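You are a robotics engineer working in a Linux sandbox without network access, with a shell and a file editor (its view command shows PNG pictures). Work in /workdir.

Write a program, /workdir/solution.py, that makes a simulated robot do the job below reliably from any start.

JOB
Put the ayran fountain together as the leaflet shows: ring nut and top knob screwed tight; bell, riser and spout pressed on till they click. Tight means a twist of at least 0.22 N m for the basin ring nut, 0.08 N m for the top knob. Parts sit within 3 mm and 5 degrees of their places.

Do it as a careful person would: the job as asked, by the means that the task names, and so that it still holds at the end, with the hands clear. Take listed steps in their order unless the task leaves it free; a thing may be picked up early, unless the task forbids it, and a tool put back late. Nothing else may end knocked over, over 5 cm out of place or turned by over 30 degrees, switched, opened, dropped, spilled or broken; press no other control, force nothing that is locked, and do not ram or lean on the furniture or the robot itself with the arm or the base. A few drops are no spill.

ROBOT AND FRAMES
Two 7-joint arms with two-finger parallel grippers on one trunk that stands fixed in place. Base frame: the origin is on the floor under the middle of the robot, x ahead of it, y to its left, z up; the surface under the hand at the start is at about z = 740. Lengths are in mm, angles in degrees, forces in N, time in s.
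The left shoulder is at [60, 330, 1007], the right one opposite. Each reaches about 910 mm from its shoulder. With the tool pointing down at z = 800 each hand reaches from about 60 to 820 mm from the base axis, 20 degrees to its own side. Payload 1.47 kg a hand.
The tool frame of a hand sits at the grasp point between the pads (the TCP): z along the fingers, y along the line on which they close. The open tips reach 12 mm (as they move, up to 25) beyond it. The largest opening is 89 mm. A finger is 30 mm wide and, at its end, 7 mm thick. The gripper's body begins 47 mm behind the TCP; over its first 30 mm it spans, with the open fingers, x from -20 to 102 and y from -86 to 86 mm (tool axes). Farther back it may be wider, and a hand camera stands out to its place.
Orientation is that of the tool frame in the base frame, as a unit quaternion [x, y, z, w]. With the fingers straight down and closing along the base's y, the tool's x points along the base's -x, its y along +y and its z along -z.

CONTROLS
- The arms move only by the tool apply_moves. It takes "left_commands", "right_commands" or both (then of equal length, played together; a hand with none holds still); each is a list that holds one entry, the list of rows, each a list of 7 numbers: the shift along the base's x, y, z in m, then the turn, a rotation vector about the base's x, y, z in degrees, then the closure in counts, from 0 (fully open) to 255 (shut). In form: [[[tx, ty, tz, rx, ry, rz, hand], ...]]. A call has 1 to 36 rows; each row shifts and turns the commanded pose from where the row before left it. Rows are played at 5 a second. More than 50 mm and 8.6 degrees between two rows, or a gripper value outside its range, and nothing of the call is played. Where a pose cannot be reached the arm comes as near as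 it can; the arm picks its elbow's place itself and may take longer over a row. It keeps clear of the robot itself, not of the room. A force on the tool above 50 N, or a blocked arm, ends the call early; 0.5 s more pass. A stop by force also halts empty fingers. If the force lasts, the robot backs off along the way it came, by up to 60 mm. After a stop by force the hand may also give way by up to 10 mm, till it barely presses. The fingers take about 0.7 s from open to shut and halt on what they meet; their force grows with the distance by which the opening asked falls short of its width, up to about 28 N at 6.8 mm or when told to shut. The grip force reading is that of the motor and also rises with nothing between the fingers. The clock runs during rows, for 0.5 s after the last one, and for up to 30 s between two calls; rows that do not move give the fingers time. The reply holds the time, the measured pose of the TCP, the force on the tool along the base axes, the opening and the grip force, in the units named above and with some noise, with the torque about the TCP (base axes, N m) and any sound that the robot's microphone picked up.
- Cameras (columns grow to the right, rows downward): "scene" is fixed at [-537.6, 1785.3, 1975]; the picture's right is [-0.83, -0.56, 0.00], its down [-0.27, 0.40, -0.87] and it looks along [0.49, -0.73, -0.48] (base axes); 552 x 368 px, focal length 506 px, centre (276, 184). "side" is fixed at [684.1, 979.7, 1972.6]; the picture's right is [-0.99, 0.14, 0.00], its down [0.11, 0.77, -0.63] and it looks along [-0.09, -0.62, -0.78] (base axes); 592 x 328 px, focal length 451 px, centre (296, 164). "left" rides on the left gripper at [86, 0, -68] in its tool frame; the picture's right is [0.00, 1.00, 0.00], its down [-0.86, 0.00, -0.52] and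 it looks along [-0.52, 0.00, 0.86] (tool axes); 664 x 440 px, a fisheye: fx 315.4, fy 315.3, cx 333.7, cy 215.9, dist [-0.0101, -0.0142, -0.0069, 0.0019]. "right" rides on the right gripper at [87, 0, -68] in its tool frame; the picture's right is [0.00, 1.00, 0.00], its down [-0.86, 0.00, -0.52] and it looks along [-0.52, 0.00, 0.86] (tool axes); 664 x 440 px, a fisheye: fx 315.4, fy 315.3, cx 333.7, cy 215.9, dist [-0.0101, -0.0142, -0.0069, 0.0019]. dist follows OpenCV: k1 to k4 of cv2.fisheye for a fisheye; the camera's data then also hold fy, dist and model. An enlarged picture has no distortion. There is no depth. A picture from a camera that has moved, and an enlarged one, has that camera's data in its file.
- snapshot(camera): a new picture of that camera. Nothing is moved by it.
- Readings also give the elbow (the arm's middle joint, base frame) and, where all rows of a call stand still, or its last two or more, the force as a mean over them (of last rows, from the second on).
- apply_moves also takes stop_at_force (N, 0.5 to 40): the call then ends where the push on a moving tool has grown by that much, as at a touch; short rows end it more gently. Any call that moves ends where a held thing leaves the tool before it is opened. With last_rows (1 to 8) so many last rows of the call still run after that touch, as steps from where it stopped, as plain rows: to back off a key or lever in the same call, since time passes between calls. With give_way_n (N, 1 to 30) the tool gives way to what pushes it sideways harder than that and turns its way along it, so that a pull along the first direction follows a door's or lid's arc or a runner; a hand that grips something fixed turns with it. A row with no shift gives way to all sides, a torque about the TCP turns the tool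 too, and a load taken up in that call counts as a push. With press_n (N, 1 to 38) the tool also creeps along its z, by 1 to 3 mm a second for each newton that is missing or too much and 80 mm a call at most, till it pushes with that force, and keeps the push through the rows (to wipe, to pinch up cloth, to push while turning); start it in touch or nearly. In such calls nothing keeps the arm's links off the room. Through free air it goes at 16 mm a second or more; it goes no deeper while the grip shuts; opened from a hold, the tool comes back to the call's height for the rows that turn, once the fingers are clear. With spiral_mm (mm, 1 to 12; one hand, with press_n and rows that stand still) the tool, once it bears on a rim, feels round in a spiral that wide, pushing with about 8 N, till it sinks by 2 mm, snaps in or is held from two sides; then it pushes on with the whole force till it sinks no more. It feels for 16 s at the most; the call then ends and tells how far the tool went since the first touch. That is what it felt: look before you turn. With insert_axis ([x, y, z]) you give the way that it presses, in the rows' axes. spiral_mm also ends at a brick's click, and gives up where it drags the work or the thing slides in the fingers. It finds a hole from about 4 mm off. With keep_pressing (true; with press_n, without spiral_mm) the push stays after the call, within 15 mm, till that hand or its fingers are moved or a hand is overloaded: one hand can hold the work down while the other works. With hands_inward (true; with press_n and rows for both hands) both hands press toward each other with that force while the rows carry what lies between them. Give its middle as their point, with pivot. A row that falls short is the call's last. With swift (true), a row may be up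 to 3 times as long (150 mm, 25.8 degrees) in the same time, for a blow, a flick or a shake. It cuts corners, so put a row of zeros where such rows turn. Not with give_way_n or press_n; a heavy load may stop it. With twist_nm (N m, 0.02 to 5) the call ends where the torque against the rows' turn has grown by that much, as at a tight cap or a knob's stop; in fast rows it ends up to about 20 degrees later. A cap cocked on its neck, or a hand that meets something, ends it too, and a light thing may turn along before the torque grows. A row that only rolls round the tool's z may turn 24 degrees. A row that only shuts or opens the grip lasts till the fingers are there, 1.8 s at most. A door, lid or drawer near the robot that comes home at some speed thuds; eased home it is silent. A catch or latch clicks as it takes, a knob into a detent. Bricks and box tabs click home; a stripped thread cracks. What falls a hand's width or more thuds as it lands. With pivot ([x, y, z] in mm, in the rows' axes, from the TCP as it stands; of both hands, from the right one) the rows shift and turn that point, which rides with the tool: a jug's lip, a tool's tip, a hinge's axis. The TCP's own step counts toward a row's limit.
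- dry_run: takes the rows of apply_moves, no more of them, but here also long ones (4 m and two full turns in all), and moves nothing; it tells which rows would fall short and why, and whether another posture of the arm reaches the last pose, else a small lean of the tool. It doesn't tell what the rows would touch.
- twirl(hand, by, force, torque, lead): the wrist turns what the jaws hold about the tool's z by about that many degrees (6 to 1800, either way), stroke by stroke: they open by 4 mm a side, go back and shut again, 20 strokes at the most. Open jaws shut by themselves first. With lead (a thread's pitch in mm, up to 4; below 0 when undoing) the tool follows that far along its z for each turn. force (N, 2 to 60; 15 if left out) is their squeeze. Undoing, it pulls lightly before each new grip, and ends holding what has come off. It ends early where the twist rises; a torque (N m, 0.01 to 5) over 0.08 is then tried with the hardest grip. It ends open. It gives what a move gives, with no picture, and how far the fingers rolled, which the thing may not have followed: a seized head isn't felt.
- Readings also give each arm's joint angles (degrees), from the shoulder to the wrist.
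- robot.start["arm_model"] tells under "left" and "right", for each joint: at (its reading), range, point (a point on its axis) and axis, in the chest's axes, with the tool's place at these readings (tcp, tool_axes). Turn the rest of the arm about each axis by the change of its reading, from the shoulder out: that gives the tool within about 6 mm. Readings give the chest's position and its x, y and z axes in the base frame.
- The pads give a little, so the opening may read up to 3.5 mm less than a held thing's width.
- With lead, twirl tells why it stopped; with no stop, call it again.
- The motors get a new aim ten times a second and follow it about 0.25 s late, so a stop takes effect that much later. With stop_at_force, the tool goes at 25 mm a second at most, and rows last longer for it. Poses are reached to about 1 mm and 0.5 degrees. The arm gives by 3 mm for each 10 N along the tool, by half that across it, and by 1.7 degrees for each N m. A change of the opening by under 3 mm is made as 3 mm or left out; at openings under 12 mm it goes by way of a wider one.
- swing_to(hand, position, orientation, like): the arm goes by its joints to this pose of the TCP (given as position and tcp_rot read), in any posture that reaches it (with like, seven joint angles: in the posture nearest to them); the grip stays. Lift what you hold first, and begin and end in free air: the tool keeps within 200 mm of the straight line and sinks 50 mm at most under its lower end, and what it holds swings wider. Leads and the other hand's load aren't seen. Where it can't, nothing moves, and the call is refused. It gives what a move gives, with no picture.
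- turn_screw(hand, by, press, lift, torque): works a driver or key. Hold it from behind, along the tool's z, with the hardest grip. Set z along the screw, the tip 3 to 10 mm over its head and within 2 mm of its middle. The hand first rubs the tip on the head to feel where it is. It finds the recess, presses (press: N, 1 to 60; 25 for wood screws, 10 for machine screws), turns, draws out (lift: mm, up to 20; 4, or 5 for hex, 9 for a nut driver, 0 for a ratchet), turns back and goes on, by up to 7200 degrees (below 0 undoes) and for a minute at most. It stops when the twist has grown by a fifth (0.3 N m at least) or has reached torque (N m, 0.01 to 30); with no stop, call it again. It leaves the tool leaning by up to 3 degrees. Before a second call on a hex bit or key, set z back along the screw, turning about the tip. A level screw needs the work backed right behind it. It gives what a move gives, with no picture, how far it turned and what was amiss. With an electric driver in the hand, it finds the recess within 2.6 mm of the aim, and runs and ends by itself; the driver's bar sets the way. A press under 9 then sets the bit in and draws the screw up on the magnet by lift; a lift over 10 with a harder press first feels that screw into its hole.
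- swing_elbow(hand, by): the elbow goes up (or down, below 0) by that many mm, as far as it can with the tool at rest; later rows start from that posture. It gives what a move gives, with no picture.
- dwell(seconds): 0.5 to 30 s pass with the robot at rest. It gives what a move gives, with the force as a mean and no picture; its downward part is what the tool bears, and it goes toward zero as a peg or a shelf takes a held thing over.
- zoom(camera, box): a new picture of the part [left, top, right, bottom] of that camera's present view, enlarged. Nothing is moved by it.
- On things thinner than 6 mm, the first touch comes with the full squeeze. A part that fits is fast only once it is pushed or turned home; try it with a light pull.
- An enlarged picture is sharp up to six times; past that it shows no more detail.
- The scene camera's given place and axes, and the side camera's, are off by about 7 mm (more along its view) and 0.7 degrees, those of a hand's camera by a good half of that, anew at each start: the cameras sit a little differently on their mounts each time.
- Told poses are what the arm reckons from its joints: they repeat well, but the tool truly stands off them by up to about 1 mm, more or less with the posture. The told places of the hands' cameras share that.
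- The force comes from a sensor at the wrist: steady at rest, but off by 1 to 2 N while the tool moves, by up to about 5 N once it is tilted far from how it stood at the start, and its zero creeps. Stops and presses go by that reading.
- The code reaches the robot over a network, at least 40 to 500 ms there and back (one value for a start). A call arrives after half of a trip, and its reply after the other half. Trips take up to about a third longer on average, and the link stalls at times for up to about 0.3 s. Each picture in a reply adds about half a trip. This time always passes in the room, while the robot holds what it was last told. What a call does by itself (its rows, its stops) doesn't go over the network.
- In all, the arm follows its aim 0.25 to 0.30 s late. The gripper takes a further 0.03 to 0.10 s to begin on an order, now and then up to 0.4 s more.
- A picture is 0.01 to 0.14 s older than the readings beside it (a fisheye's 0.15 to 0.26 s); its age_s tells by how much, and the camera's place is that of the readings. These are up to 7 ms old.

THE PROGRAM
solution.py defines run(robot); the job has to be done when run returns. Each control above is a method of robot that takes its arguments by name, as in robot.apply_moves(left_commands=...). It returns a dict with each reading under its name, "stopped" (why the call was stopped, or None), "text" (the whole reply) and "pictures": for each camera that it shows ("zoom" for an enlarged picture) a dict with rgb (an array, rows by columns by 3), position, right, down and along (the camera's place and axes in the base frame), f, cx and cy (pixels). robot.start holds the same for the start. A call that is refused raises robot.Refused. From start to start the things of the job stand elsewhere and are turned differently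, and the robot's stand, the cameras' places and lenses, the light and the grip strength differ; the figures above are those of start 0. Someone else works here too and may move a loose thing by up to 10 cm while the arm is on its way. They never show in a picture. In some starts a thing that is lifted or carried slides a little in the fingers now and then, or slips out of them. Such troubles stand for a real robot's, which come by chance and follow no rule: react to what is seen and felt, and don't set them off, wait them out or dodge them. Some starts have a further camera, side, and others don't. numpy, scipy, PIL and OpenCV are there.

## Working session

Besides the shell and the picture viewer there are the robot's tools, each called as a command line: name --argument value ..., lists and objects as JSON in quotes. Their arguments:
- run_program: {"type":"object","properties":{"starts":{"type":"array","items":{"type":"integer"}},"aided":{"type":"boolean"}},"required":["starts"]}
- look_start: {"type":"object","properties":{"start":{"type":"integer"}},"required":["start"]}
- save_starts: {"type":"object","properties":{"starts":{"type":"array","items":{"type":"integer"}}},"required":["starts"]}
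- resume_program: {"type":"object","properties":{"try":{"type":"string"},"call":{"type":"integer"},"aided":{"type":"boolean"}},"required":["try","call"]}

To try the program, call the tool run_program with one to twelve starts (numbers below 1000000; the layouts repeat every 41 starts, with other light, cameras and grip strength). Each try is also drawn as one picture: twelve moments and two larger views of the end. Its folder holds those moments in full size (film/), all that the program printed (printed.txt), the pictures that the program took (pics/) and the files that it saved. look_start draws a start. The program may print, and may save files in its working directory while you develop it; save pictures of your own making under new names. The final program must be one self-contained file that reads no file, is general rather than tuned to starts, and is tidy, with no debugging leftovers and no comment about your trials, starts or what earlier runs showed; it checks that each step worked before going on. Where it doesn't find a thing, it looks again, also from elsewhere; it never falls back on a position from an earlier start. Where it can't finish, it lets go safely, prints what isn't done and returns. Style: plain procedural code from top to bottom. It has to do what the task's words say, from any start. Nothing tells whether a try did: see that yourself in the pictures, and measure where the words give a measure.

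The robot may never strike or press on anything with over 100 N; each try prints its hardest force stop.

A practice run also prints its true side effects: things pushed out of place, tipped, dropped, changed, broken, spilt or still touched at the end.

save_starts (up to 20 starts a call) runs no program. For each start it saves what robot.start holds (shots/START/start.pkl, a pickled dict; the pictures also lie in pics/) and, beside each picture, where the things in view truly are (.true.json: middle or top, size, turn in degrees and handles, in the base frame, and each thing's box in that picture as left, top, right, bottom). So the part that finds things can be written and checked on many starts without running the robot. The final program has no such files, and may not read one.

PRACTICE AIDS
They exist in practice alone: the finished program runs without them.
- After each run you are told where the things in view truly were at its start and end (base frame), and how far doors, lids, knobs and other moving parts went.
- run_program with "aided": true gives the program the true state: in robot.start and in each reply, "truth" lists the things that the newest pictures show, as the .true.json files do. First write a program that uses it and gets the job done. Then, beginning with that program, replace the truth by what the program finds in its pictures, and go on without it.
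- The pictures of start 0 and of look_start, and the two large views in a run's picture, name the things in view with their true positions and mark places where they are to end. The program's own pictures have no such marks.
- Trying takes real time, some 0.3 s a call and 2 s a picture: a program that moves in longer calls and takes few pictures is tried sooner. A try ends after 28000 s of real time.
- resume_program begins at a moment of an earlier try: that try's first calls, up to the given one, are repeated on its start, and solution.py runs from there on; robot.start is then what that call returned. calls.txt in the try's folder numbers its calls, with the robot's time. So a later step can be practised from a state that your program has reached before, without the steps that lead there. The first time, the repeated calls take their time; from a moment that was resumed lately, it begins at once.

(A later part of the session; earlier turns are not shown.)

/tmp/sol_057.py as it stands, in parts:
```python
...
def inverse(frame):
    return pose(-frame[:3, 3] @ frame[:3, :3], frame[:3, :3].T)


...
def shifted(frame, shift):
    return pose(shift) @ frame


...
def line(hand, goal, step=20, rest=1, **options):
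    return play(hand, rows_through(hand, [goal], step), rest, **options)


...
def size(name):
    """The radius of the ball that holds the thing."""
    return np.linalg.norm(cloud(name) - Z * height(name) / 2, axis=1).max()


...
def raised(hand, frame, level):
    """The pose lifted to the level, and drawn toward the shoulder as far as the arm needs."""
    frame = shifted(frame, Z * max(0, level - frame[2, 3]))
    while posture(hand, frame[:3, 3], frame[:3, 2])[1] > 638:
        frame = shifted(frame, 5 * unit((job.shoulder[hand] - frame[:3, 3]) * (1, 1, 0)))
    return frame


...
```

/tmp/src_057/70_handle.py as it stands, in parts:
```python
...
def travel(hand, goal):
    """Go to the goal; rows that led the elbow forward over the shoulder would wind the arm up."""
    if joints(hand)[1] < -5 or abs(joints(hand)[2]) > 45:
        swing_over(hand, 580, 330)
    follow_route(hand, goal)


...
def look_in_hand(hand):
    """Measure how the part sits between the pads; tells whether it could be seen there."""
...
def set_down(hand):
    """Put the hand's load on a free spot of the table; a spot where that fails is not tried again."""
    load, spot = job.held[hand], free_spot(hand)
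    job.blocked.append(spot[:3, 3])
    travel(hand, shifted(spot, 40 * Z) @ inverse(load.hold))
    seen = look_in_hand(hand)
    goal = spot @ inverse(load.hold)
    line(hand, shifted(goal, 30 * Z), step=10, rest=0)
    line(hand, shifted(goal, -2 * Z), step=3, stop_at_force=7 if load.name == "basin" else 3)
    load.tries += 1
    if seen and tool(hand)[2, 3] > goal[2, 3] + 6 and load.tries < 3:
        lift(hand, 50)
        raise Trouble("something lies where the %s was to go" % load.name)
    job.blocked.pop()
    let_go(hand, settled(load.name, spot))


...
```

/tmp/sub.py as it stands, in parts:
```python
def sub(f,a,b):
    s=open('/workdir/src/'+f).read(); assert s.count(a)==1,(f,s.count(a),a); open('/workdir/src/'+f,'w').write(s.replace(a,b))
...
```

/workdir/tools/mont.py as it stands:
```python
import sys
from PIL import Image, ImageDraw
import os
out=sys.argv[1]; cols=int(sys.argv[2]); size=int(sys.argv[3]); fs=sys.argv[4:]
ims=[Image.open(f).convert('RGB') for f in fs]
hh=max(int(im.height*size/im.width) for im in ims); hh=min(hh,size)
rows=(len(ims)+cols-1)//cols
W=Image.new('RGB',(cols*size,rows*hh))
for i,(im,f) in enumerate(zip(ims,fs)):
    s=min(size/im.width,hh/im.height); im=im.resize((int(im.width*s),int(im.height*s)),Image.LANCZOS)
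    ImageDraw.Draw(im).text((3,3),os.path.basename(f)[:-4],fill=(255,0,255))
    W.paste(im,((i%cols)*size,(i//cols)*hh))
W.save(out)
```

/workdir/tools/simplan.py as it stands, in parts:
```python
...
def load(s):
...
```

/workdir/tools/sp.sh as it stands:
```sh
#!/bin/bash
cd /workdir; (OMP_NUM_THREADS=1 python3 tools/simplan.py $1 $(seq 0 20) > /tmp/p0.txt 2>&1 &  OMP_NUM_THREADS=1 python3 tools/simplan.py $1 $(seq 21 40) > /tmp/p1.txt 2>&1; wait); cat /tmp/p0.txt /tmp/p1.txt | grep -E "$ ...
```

View /workdir/runs/058_start154/film.png

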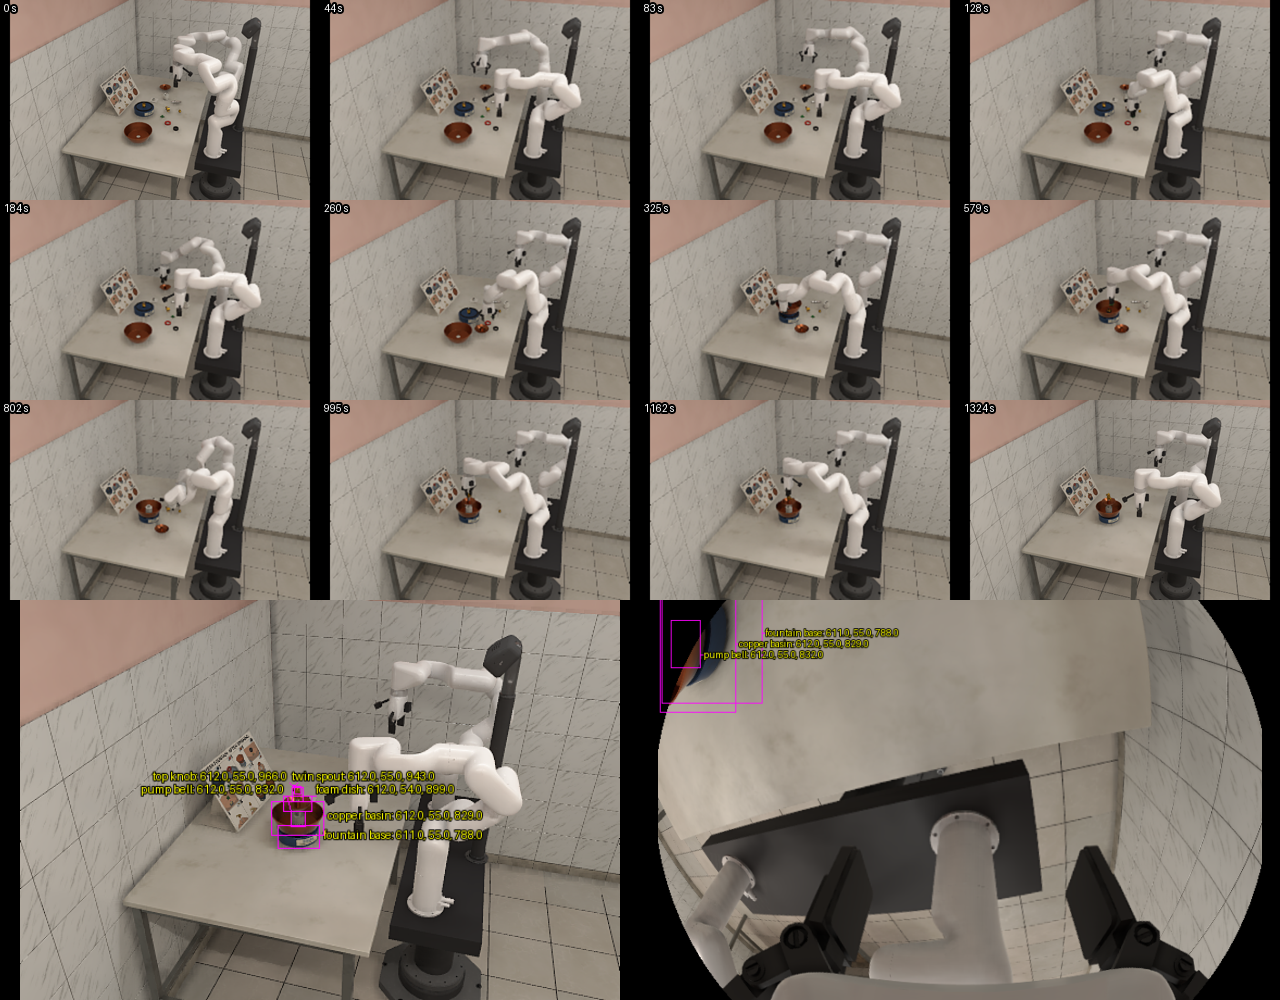

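```bash
cd /workdir && python3 tools/mont.py /tmp/m.png 2 560 runs/058_start154/pics/253_zoom.png runs/058_start154/pics/261_zoom.png; cat runs/058_start154/pics/261_zoom.json | tr -d ' \n'; echo; cat > solution.py <<'EOF'
def run(robot):
    s = robot.start
    print(s["text"][:1200])
    for cam in ("scene", "right"):
        robot.snapshot(camera=cam)
    try:
        robot.snapshot(camera="side")
    except robot.Refused:
        pass
EOF
```

```text
{"position":[400.4,-169.2,836.7],"right":[-1.0,-0.0006,-0.0043],"down":[-0.0043,0.2436,0.9699],"along":[0.0004,0.9699,-0.2436],"f":992.8,"cx":296.2,"cy":-63.6,"age_s":0.197}
```

View /tmp/m.png

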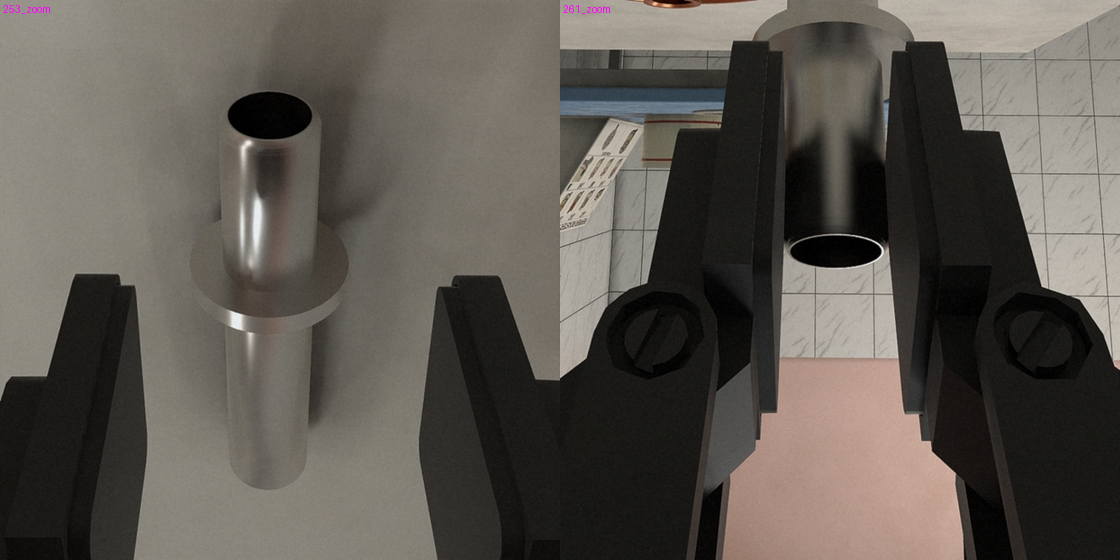

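resume_program --try "058_start154" --call 227

```text
start 154: the program ran to its end; ended at 703 s after 3 calls; force stops 1, the hardest at 64 N; side effects: af riser is still touched; picture: runs/059_start154/film.png
truly, at the start (base frame, mm): fountain base middle [681.0, -25.0, 788.0], turned -124.0 degrees; basin gasket middle [445.0, 84.0, 744.0], turned 84.0 degrees; copper basin middle [615.0, 308.0, 770.0], turned 139.0 degrees; pump impeller middle [510.0, 11.0, 749.0], turned -172.0 degrees; foam dish middle [612.0, -469.0, 756.0], turned -65.0 degrees; basin ring nut middle [366.0, 142.0, 748.0], turned 114.0 degrees; pump bell middle [555.0, -281.0, 770.0], turned 56.0 degrees; riser tube middle [449.0, -237.0, 753.0], turned 143.0 degrees; twin spout middle [494.0, -99.0, 754.0], turned 117.0 degrees; top knob middle [385.0, -94.0, 751.0], turned 107.0 degrees; tube stand middle [655.0, -225.0, 751.0], turned -90.0 degrees
truly, at the end (base frame, mm): fountain base middle [611.0, 55.0, 788.0], turned -132.0 degrees; basin gasket middle [611.0, 55.0, 794.0], turned 169.0 degrees; copper basin middle [612.0, 55.0, 829.0], turned 122.0 degrees; pump impeller middle [611.0, 54.0, 831.0], turned -133.0 degrees; foam dish middle [466.0, 190.0, 756.0], turned -1.0 degrees; basin ring nut middle [611.0, 55.0, 810.0], turned 99.0 degrees; pump bell middle [611.0, 55.0, 833.0], turned 117.0 degrees; riser tube middle [468.0, -217.0, 786.0], turned -160.0 degrees; twin spout middle [494.0, -99.0, 754.0], turned 117.0 degrees; top knob middle [385.0, -94.0, 751.0], turned 107.0 degrees; tube stand middle [655.0, -225.0, 751.0], turned -90.0 degrees
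time: 700.6
left_position: [300.2, 390.5, 1080.3]
left_tcp_rot: [0.993, 0.121, 0.0, 0.0]
left_wrist_force: [0.2, -1.2, 0.4]
left_ft_torque: [0.18, 0.01, -0.01]
left_gripper_width: 88.8
left_finger_force: 0.1
left_joint angles: [0.7, -46.1, -9.0, 135.3, -6.5, 90.4, 8.2]
left_elbow: [-114.9, 339.8, 1248.2]
right_position: [478.1, -210.8, 825.1]
right_tcp_rot: [0.965, 0.264, -0.003, 0.0]
right_wrist_force: [0.4, 0.8, 1.5]
right_ft_torque: [-0.11, -0.05, -0.01]
right_gripper_width: 16.5
right_finger_force: 28.0
right_joint angles: [8.1, 6.7, 7.8, 134.9, -1.4, 38.8, -13.5]
right_elbow: [143.9, -311.1, 1292.1]
right joints allow a turn about the tool's z of: [190.0, -160.0]
chest position: [0.2, -0.0, 1007.0]
chest axes: [[1.0, 0.0, -0.0002], [0.0, 1.0, 0.0], [0.0002, 0.0, 1.0]]
stops so far: 2, the hardest at 64 N
stopped in row 14 (right hand): the force on the tool passed its limit at 64 N (the readings are from after the stop); the commanded pose is now the measured one
```

```bash
cd /workdir && python3 - <<'EOF'
exec(open('/tmp/sub.py').read())
sub('70_handle.py','''    travel(hand, shifted(spot, 40 * Z) @ inverse(load.hold))
    seen = look_in_hand(hand)
    goal = spot @ inverse(load.hold)
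    line(hand, shifted(goal, 30 * Z), step=10, rest=0)
''','''    # The part may have swung round between the pads and hang down by its whole length.
    hover = np.clip(2 * size(load.name), 40, 100)
    travel(hand, raised(hand, shifted(spot, hover * Z) @ inverse(load.hold), 0))
    seen = look_in_hand(hand)
    goal = spot @ inverse(load.hold)
    if seen:
        line(hand, shifted(goal, 30 * Z), step=10, rest=0)
''')
EOF
tools/b.sh; python3 tools/unused.py; diff /tmp/sol_057.py solution.py; cp solution.py /tmp/sol_060.py; timeout 100 tools/sp.sh 1 "FAIL|UNH|HIT|Error"; cmp solution.py /tmp/sol_060.py
```

```text
long [] lines 1917
1240c1240,1242
<     travel(hand, shifted(spot, 40 * Z) @ inverse(load.hold))
---
>     # The part may have swung round between the pads and hang down by its whole length.
>     hover = np.clip(2 * size(load.name), 40, 100)
>     travel(hand, raised(hand, shifted(spot, hover * Z) @ inverse(load.hold), 0))
1243c1245,1246
<     line(hand, shifted(goal, 30 * Z), step=10, rest=0)
---
>     if seen:
>         line(hand, shifted(goal, 30 * Z), step=10, rest=0)
```

run_program --starts '[157,158,159,160,161,162,163,164,165,195]'

```text
start 157: the program ran to its end; ended at 1025 s after 428 calls; force stops 1, the hardest at 50 N; side effects: none; picture: runs/060_start157/film.png
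truly, at the start (base frame, mm): fountain base middle [557.0, 91.0, 788.0], turned -12.0 degrees; basin gasket middle [539.0, 380.0, 744.0], turned 95.0 degrees; copper basin middle [721.0, 349.0, 770.0], turned 25.0 degrees; pump impeller middle [428.0, 324.0, 749.0], turned 54.0 degrees; foam dish middle [832.0, -256.0, 756.0], turned -41.0 degrees; basin ring nut middle [762.0, 78.0, 748.0], turned -93.0 degrees; pump bell middle [512.0, -133.0, 770.0], turned -93.0 degrees; riser tube middle [445.0, -228.0, 753.0], turned -99.0 degrees; twin spout middle [602.0, -95.0, 754.0], turned 143.0 degrees; top knob middle [619.0, -304.0, 751.0], turned -107.0 degrees; tube stand middle [705.0, -75.0, 751.0], turned -90.0 degrees
truly, at the end (base frame, mm): fountain base middle [557.0, 91.0, 788.0], turned -12.0 degrees; basin gasket middle [557.0, 91.0, 794.0], turned 66.0 degrees; copper basin middle [556.0, 90.0, 829.0], turned -4.0 degrees; pump impeller middle [557.0, 91.0, 831.0], turned 80.0 degrees; foam dish middle [557.0, 91.0, 899.0], turned -81.0 degrees; basin ring nut middle [557.0, 91.0, 810.0], turned -32.0 degrees; pump bell middle [557.0, 91.0, 832.0], turned -78.0 degrees; riser tube middle [557.0, 91.0, 893.0], turned -122.0 degrees; twin spout middle [557.0, 91.0, 943.0], turned 136.0 degrees; top knob middle [557.0, 91.0, 966.0], turned -148.0 degrees
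The fountain is put together.

start 158: the program ran to its end; ended at 1272 s after 501 calls; force stops 0; side effects: none; picture: runs/060_start158/film.png
truly, at the start (base frame, mm): fountain base middle [707.0, -27.0, 788.0], turned -163.0 degrees; basin gasket middle [599.0, -260.0, 744.0], turned 52.0 degrees; copper basin middle [739.0, 276.0, 770.0], turned 163.0 degrees; pump impeller middle [501.0, 339.0, 749.0], turned -86.0 degrees; foam dish middle [718.0, -444.0, 756.0], turned 177.0 degrees; basin ring nut middle [553.0, 21.0, 748.0], turned 71.0 degrees; pump bell middle [538.0, -92.0, 770.0], turned 54.0 degrees; riser tube middle [870.0, -278.0, 753.0], turned -120.0 degrees; twin spout middle [493.0, -283.0, 754.0], turned 158.0 degrees; top knob middle [574.0, -353.0, 751.0], turned 141.0 degrees; tube stand middle [705.0, -225.0, 751.0], turned -90.0 degrees
truly, at the end (base frame, mm): fountain base middle [627.0, 51.0, 788.0], turned -178.0 degrees; basin gasket middle [626.0, 50.0, 794.0], turned 171.0 degrees; copper basin middle [627.0, 51.0, 829.0], turned 131.0 degrees; pump impeller middle [627.0, 50.0, 831.0], turned -95.0 degrees; foam dish middle [627.0, 50.0, 900.0], turned -138.0 degrees; basin ring nut middle [627.0, 51.0, 810.0], turned 131.0 degrees; pump bell middle [627.0, 51.0, 833.0], turned 119.0 degrees; twin spout middle [627.0, 51.0, 944.0], turned 123.0 degrees; top knob middle [627.0, 51.0, 966.0], turned -147.0 degrees
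Starting over: the basin is not as it was
The fountain is put together.

start 159: the program ran to its end; ended at 1069 s after 467 calls; force stops 0; side effects: none; picture: runs/060_start159/film.png
truly, at the start (base frame, mm): fountain base middle [433.0, 234.0, 788.0], turned 157.0 degrees; basin gasket middle [448.0, 401.0, 744.0], turned -179.0 degrees; copper basin middle [690.0, 422.0, 770.0], turned 179.0 degrees; pump impeller middle [543.0, 430.0, 749.0], turned 75.0 degrees; foam dish middle [680.0, -192.0, 756.0], turned -19.0 degrees; basin ring nut middle [416.0, 526.0, 748.0], turned 112.0 degrees; pump bell middle [340.0, -23.0, 770.0], turned -138.0 degrees; riser tube middle [712.0, 171.0, 753.0], turned -136.0 degrees; twin spout middle [502.0, 59.0, 754.0], turned 66.0 degrees; top knob middle [579.0, 53.0, 751.0], turned 164.0 degrees; tube stand middle [655.0, -25.0, 751.0], turned -90.0 degrees
truly, at the end (base frame, mm): fountain base middle [433.0, 234.0, 788.0], turned 157.0 degrees; basin gasket middle [432.0, 234.0, 794.0], turned 149.0 degrees; copper basin middle [433.0, 235.0, 829.0], turned 149.0 degrees; pump impeller middle [433.0, 234.0, 831.0], turned 64.0 degrees; foam dish middle [434.0, 234.0, 900.0], turned 22.0 degrees; basin ring nut middle [433.0, 234.0, 810.0], turned 48.0 degrees; pump bell middle [433.0, 234.0, 833.0], turned -108.0 degrees; riser tube middle [433.0, 234.0, 894.0], turned -105.0 degrees; twin spout middle [433.0, 234.0, 944.0], turned 156.0 degrees; top knob middle [433.0, 234.0, 966.0], turned -100.0 degrees
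The fountain is put together.

start 160: the program ran to its end; ended at 1205 s after 457 calls; force stops 0; side effects: none; picture: runs/060_start160/film.png
truly, at the start (base frame, mm): fountain base middle [548.0, 105.0, 788.0], turned -9.0 degrees; basin gasket middle [828.0, 29.0, 744.0], turned 7.0 degrees; copper basin middle [741.0, 388.0, 770.0], turned -124.0 degrees; pump impeller middle [474.0, 382.0, 749.0], turned -9.0 degrees; foam dish middle [728.0, -279.0, 756.0], turned 140.0 degrees; basin ring nut middle [546.0, 289.0, 748.0], turned 145.0 degrees; pump bell middle [520.0, -252.0, 770.0], turned -132.0 degrees; riser tube middle [758.0, 176.0, 753.0], turned -175.0 degrees; twin spout middle [412.0, -166.0, 754.0], turned -178.0 degrees; top knob middle [676.0, 112.0, 751.0], turned -66.0 degrees; tube stand middle [705.0, -75.0, 751.0], turned -90.0 degrees
truly, at the end (base frame, mm): fountain base middle [548.0, 105.0, 788.0], turned -9.0 degrees; basin gasket middle [548.0, 105.0, 794.0], turned -100.0 degrees; copper basin middle [548.0, 106.0, 829.0], turned -154.0 degrees; pump impeller middle [548.0, 105.0, 831.0], turned -11.0 degrees; foam dish middle [549.0, 105.0, 900.0], turned -146.0 degrees; basin ring nut middle [548.0, 105.0, 810.0], turned 127.0 degrees; pump bell middle [548.0, 105.0, 833.0], turned -83.0 degrees; riser tube middle [548.0, 105.0, 894.0], turned -113.0 degrees; twin spout middle [548.0, 105.0, 944.0], turned 146.0 degrees; top knob middle [548.0, 105.0, 966.0], turned -151.0 degrees
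The fountain is put together.

start 161: the program ran to its end; ended at 1119 s after 469 calls; force stops 0; side effects: none; picture: runs/060_start161/film.png
truly, at the start (base frame, mm): fountain base middle [697.0, 49.0, 788.0], turned 148.0 degrees; basin gasket middle [420.0, -9.0, 744.0], turned -43.0 degrees; copper basin middle [645.0, 367.0, 770.0], turned -152.0 degrees; pump impeller middle [416.0, 227.0, 749.0], turned -165.0 degrees; foam dish middle [676.0, -264.0, 756.0], turned 15.0 degrees; basin ring nut middle [519.0, 76.0, 748.0], turned -76.0 degrees; pump bell middle [451.0, -124.0, 770.0], turned -44.0 degrees; riser tube middle [453.0, -330.0, 753.0], turned -103.0 degrees; twin spout middle [402.0, -236.0, 754.0], turned -172.0 degrees; top knob middle [639.0, -409.0, 751.0], turned 154.0 degrees; tube stand middle [655.0, -125.0, 751.0], turned -90.0 degrees
truly, at the end (base frame, mm): fountain base middle [641.0, 97.0, 788.0], turned 146.0 degrees; basin gasket middle [641.0, 97.0, 794.0], turned 32.0 degrees; copper basin middle [641.0, 97.0, 829.0], turned -167.0 degrees; pump impeller middle [642.0, 97.0, 831.0], turned 145.0 degrees; foam dish middle [642.0, 97.0, 899.0], turned 94.0 degrees; basin ring nut middle [641.0, 97.0, 810.0], turned 7.0 degrees; pump bell middle [642.0, 97.0, 832.0], turned -19.0 degrees; riser tube middle [642.0, 97.0, 893.0], turned -152.0 degrees; twin spout middle [642.0, 97.0, 943.0], turned 151.0 degrees; top knob middle [642.0, 97.0, 966.0], turned -99.0 degrees
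Starting over: the fingers missed the impeller
The fountain is put together.

start 162: the program ran to its end; ended at 1242 s after 474 calls; force stops 0; side effects: none; picture: runs/060_start162/film.png
truly, at the start (base frame, mm): fountain base middle [602.0, 46.0, 788.0], turned -177.0 degrees; basin gasket middle [476.0, 364.0, 744.0], turned -7.0 degrees; copper basin middle [655.0, 289.0, 770.0], turned -103.0 degrees; pump impeller middle [396.0, 387.0, 749.0], turned 82.0 degrees; foam dish middle [752.0, -256.0, 756.0], turned 111.0 degrees; basin ring nut middle [412.0, 77.0, 748.0], turned 73.0 degrees; pump bell middle [758.0, -39.0, 770.0], turned 98.0 degrees; riser tube middle [416.0, -113.0, 753.0], turned -68.0 degrees; twin spout middle [388.0, -335.0, 754.0], turned -74.0 degrees; top knob middle [510.0, -114.0, 751.0], turned 162.0 degrees; tube stand middle [655.0, -125.0, 751.0], turned -90.0 degrees
truly, at the end (base frame, mm): fountain base middle [602.0, 46.0, 788.0], turned -177.0 degrees; basin gasket middle [602.0, 46.0, 794.0], turned -38.0 degrees; copper basin middle [602.0, 45.0, 829.0], turned -134.0 degrees; pump impeller middle [602.0, 46.0, 831.0], turned 85.0 degrees; foam dish middle [603.0, 45.0, 900.0], turned 140.0 degrees; basin ring nut middle [602.0, 46.0, 810.0], turned 94.0 degrees; pump bell middle [602.0, 46.0, 833.0], turned -9.0 degrees; riser tube middle [602.0, 46.0, 894.0], turned -144.0 degrees; twin spout middle [602.0, 46.0, 944.0], turned 139.0 degrees; top knob middle [602.0, 46.0, 966.0], turned -164.0 degrees
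Starting over: the fingers missed the impeller
The fountain is put together.

start 163: the program ran to its end; ended at 1035 s after 413 calls; force stops 0; side effects: none; picture: runs/060_start163/film.png
truly, at the start (base frame, mm): fountain base middle [737.0, 1.0, 788.0], turned 177.0 degrees; basin gasket middle [494.0, -89.0, 744.0], turned 138.0 degrees; copper basin middle [716.0, 410.0, 770.0], turned 161.0 degrees; pump impeller middle [516.0, 440.0, 749.0], turned -161.0 degrees; foam dish middle [660.0, -388.0, 756.0], turned -155.0 degrees; basin ring nut middle [474.0, 68.0, 748.0], turned -77.0 degrees; pump bell middle [411.0, -243.0, 770.0], turned -33.0 degrees; riser tube middle [573.0, 46.0, 753.0], turned 46.0 degrees; twin spout middle [516.0, -277.0, 754.0], turned -1.0 degrees; top knob middle [586.0, -201.0, 751.0], turned -116.0 degrees; tube stand middle [705.0, -175.0, 751.0], turned -90.0 degrees
truly, at the end (base frame, mm): fountain base middle [654.0, 148.0, 788.0], turned 159.0 degrees; basin gasket middle [654.0, 149.0, 794.0], turned -147.0 degrees; copper basin middle [654.0, 149.0, 829.0], turned 131.0 degrees; pump impeller middle [654.0, 148.0, 831.0], turned 156.0 degrees; foam dish middle [654.0, 148.0, 899.0], turned -115.0 degrees; basin ring nut middle [654.0, 148.0, 810.0], turned -74.0 degrees; pump bell middle [653.0, 148.0, 832.0], turned 14.0 degrees; riser tube middle [653.0, 148.0, 893.0], turned -172.0 degrees; twin spout middle [653.0, 148.0, 943.0], turned 137.0 degrees; top knob middle [653.0, 148.0, 966.0], turned -119.0 degrees
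The fountain is put together.

start 164: the program ran to its end; ended at 1056 s after 461 calls; force stops 0; side effects: none; picture: runs/060_start164/film.png
truly, at the start (base frame, mm): fountain base middle [687.0, 117.0, 788.0], turned 91.0 degrees; basin gasket middle [430.0, -79.0, 744.0], turned -171.0 degrees; copper basin middle [588.0, 370.0, 770.0], turned -16.0 degrees; pump impeller middle [331.0, 254.0, 749.0], turned -152.0 degrees; foam dish middle [613.0, -281.0, 756.0], turned 1.0 degrees; basin ring nut middle [446.0, 58.0, 748.0], turned 100.0 degrees; pump bell middle [564.0, -170.0, 770.0], turned -60.0 degrees; riser tube middle [579.0, -55.0, 753.0], turned 21.0 degrees; twin spout middle [830.0, -232.0, 754.0], turned 92.0 degrees; top knob middle [538.0, -386.0, 751.0], turned 99.0 degrees
truly, at the end (base frame, mm): fountain base middle [651.0, 129.0, 788.0], turned 86.0 degrees; basin gasket middle [652.0, 130.0, 794.0], turned -96.0 degrees; copper basin middle [652.0, 129.0, 829.0], turned -46.0 degrees; pump impeller middle [651.0, 129.0, 831.0], turned 173.0 degrees; foam dish middle [652.0, 129.0, 899.0], turned 76.0 degrees; basin ring nut middle [651.0, 129.0, 810.0], turned 105.0 degrees; pump bell middle [651.0, 129.0, 832.0], turned -82.0 degrees; riser tube middle [651.0, 129.0, 893.0], turned -114.0 degrees; twin spout middle [651.0, 129.0, 943.0], turned 145.0 degrees; top knob middle [651.0, 129.0, 966.0], turned -109.0 degrees
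The fountain is put together.

start 165: the program ran to its end; ended at 1083 s after 467 calls; force stops 0; side effects: none; picture: runs/060_start165/film.png
truly, at the start (base frame, mm): fountain base middle [641.0, 148.0, 788.0], turned -84.0 degrees; basin gasket middle [552.0, 425.0, 744.0], turned 168.0 degrees; copper basin middle [762.0, 383.0, 770.0], turned -2.0 degrees; pump impeller middle [622.0, 579.0, 749.0], turned 89.0 degrees; foam dish middle [566.0, -243.0, 756.0], turned 81.0 degrees; basin ring nut middle [514.0, 506.0, 748.0], turned 55.0 degrees; pump bell middle [505.0, 344.0, 770.0], turned 92.0 degrees; riser tube middle [511.0, -63.0, 753.0], turned 174.0 degrees; twin spout middle [437.0, 100.0, 754.0], turned -117.0 degrees; top knob middle [829.0, -178.0, 751.0], turned -32.0 degrees
truly, at the end (base frame, mm): fountain base middle [641.0, 148.0, 788.0], turned -84.0 degrees; basin gasket middle [641.0, 148.0, 794.0], turned 123.0 degrees; copper basin middle [641.0, 147.0, 829.0], turned -16.0 degrees; pump impeller middle [642.0, 148.0, 831.0], turned 3.0 degrees; foam dish middle [641.0, 148.0, 899.0], turned 105.0 degrees; basin ring nut middle [641.0, 148.0, 810.0], turned 13.0 degrees; pump bell middle [641.0, 148.0, 832.0], turned 79.0 degrees; riser tube middle [641.0, 148.0, 893.0], turned -147.0 degrees; twin spout middle [641.0, 148.0, 943.0], turned 133.0 degrees; top knob middle [641.0, 148.0, 966.0], turned -137.0 degrees
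Starting over: the knob slipped out of the fingers
The fountain is put together.

start 195: the program ran to its end; ended at 1218 s after 463 calls; force stops 1, the hardest at 50 N; side effects: none; picture: runs/060_start195/film.png
truly, at the start (base frame, mm): fountain base middle [681.0, -25.0, 788.0], turned -124.0 degrees; basin gasket middle [445.0, 84.0, 744.0], turned 84.0 degrees; copper basin middle [615.0, 308.0, 770.0], turned 139.0 degrees; pump impeller middle [510.0, 11.0, 749.0], turned -172.0 degrees; foam dish middle [612.0, -469.0, 756.0], turned -65.0 degrees; basin ring nut middle [366.0, 142.0, 748.0], turned 114.0 degrees; pump bell middle [555.0, -281.0, 770.0], turned 56.0 degrees; riser tube middle [449.0, -237.0, 753.0], turned 143.0 degrees; twin spout middle [494.0, -99.0, 754.0], turned 117.0 degrees; top knob middle [385.0, -94.0, 751.0], turned 107.0 degrees
truly, at the end (base frame, mm): fountain base middle [625.0, 65.0, 788.0], turned -132.0 degrees; basin gasket middle [625.0, 65.0, 794.0], turned 109.0 degrees; copper basin middle [625.0, 66.0, 829.0], turned 124.0 degrees; pump impeller middle [626.0, 65.0, 831.0], turned -132.0 degrees; foam dish middle [625.0, 64.0, 900.0], turned -36.0 degrees; basin ring nut middle [625.0, 65.0, 810.0], turned 97.0 degrees; pump bell middle [625.0, 65.0, 833.0], turned 114.0 degrees; riser tube middle [625.0, 65.0, 894.0], turned -111.0 degrees; twin spout middle [625.0, 65.0, 944.0], turned 146.0 degrees; top knob middle [625.0, 65.0, 966.0], turned -108.0 degrees
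Starting over: the gasket slipped out of the fingers
The fountain is put together.
```

```bash
cd /workdir; cmp solution.py /tmp/sol_060.py && echo same; for f in runs/0{41,51,53,55,56}_*/log.txt; do grep -m1 -B3 "passed its limit" $f | grep -v FIT | cut -c1-135 | sed "s|^|$(basename $(dirname $f)) |"; done | head -50; awk '{print $4}' runs/060_start157/calls.txt | sort | uniq -c; awk 'NF>4' runs/060_start157/calls.txt runs/060_start195/calls.txt | head; python3 tools/mont.py /tmp/m.png 3 560 runs/060_start158/pics/$(ls runs/060_start158/pics | grep zoom.png | tail -1) runs/060_start158/pics/$(ls runs/060_start158/pics | grep zoom.png | tail -4 | head -1) runs/060_start158/film/11_*.png runs/060_start157/film/11_*.png runs/060_start195/film/11_*.png runs/060_start165/film/11_*.png
```

```text
same
051_start100 325 t907 apply l  1 [665.0, 136.3, 979.4] F [-1.0, -0.1, 0.2] T [0.03, -0.16, 0.01] w 5.6 g 27.1 J [18, 34, 0, 67, 0, 78, -4] E [259, 2
051_start100 326 t910 apply l {'press_n': 20, 'give_way_n': 1.5} 8 [665.5, 135.9, 978.5] F [-1.5, 0.1, 19.1] T [0.0, -0.08, 0.0] w 5.6 g 26.7 J [18,
051_start100 327 t911 swing l {'to': [665.5, 135.9, 978.5]}  [665.4, 136.0, 978.7] F [-1.1, -0.1, 0.6] T [0.02, -0.16, 0.0] w 5.6 g 26.7 J [18, 33, 
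051_start100 328 t913 apply l {'press_n': 26, 'give_way_n': 1.5} 8 [665.6, 136.0, 977.1] F [-2.2, 0.1, 1.1] T [0.03, -0.03, 0.0] w 5.6 g 27.1 J [18,
056_start217 >> set_down right call 513
056_start217 514 t1326 apply r  36 [599.9, -51.8, 906.7] F [0.9, -1.5, -2.7] T [-0.12, -0.01, -0.04] w 22.4 g 28.2 J [30, 23, -8, 101, 24, 48, 102] 
056_start217 515 t1328 apply r  8 [598.3, -60.2, 884.3] F [-5.8, -8.9, 7.1] T [0.17, -0.14, 0.07] w 22.4 g 27.6 J [31, 23, -10, 105, 27, 44, 110] E 
056_start217 516 t1329 apply r  7 [600.1, -56.2, 855.7] F [0.2, -1.2, -2.7] T [-0.02, -0.04, -0.02] w 22.4 g 27.5 J [32, 26, -9, 105, 28, 40, 109] E
    285 apply_moves
     73 swing_to
      3 twirl
     67 zoom
```

View /tmp/m.png

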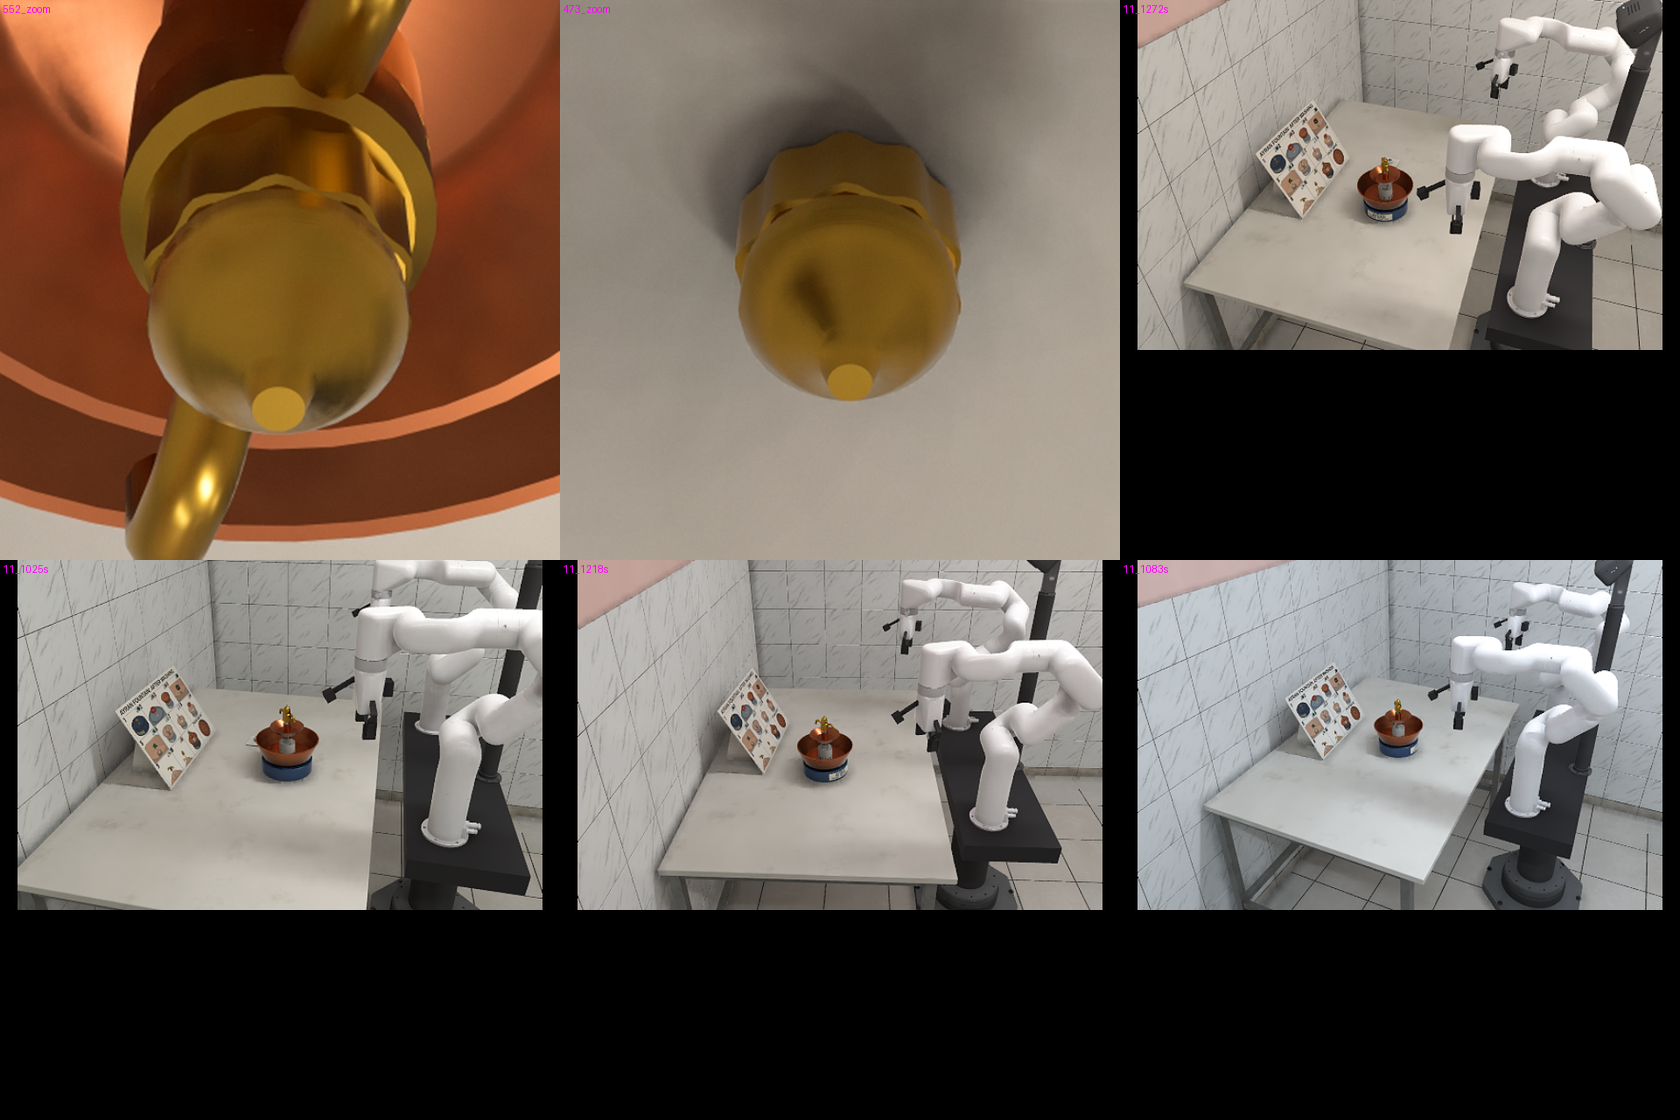

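```bash
cd /workdir && grep -A4 "^328 " runs/051_start100/log.txt | cut -c1-330; python3 - <<'EOF'
import glob
for d in sorted(glob.glob('runs/060_*')):
    c=[l.split() for l in open(d+'/calls.txt')]; t=[float(x[1]) for x in c]; k=''.join(x[3][0] for x in c)
    # presses: a row call followed by a short swing that relaxes the push, before the knob's strokes
    last=[i for i,x in enumerate(k) if x=='z'][-2]
    print(d[-3:],' '.join('%d:%.1f'%(i+1,t[i]-t[i-1]) for i in range(k.rfind('t'),last) if k[i]=='a' and k[i+1]=='s' and t[i+1]-t[i]<1.55 and k[i+2]=='a'))
EOF
cmp solution.py runs/060_start157/solution.py && echo "final file = tried file"; grep -nE "open\(|pickle|truth|DEV|TODO" solution.py; python3 tools/unused.py
```

```text
328 t913 apply l {'press_n': 26, 'give_way_n': 1.5} 8 [665.6, 136.0, 977.1] F [-2.2, 0.1, 1.1] T [0.03, -0.03, 0.0] w 5.6 g 27.1 J [18, 33, 0, 70, -1, 76, -4] E [254, 268, 1224] | heard: snap, pop / stops so far: 1, the hardest at 50 N / stopped in row 7 (left hand): the force on the tool passed its limit at 50 N (the readings a
329 t914 swing l {'to': [665.6, 136.0, 977.1]}  [665.3, 136.3, 977.1] F [-1.8, 0.1, 0.3] T [0.02, -0.16, 0.01] w 5.6 g 27.1 J [18, 33, 0, 70, -1, 76, -4] E [254, 268, 1224] | heard: snap / stops so far: 1, the hardest at 50 N
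330 t916 apply l  1 [665.9, 135.9, 977.1] F [-1.0, 0.0, 0.2] T [0.0, -0.16, 0.0] w 43.9 g 0.1 J [18, 33, 0, 70, -1, 76, -4] E [255, 268, 1223] | stops so far: 1, the hardest at 50 N
331 t918 apply l  8 [664.4, 135.5, 1041.6] F [-1.1, -0.2, 0.1] T [0.04, -0.18, 0.01] w 43.9 g 0.0 J [18, 35, 1, 57, -1, 88, -4] E [260, 266, 1218] | stops so far: 1, the hardest at 50 N
>> check_seat spout call 331
157 174:2.3 219:2.3 222:2.3 286:2.2 297:2.3 299:1.9
158 239:2.4 264:2.5 309:2.5 368:2.5 379:2.5 381:2.4
159 204:2.5 220:2.2 225:3.2 266:2.2 272:2.0 294:3.2 336:2.2 338:2.2 343:2.5
160 227:2.5 265:2.6 339:2.5 341:2.5
161 167:3.1 237:2.3 280:2.3 349:2.3 351:2.3
162 163:3.3 244:2.4 289:2.5 354:2.5 356:2.5
163 181:2.4 223:2.4 285:2.3 294:2.3 296:2.4
164 204:2.2 226:2.3 266:2.2 337:2.2 339:2.2
165 159:2.2 184:2.2 229:2.2 291:2.3 302:2.2 304:2.2
195 231:2.5 277:2.5 341:2.7 343:2.4
final file = tried file
long [] lines 1917
```

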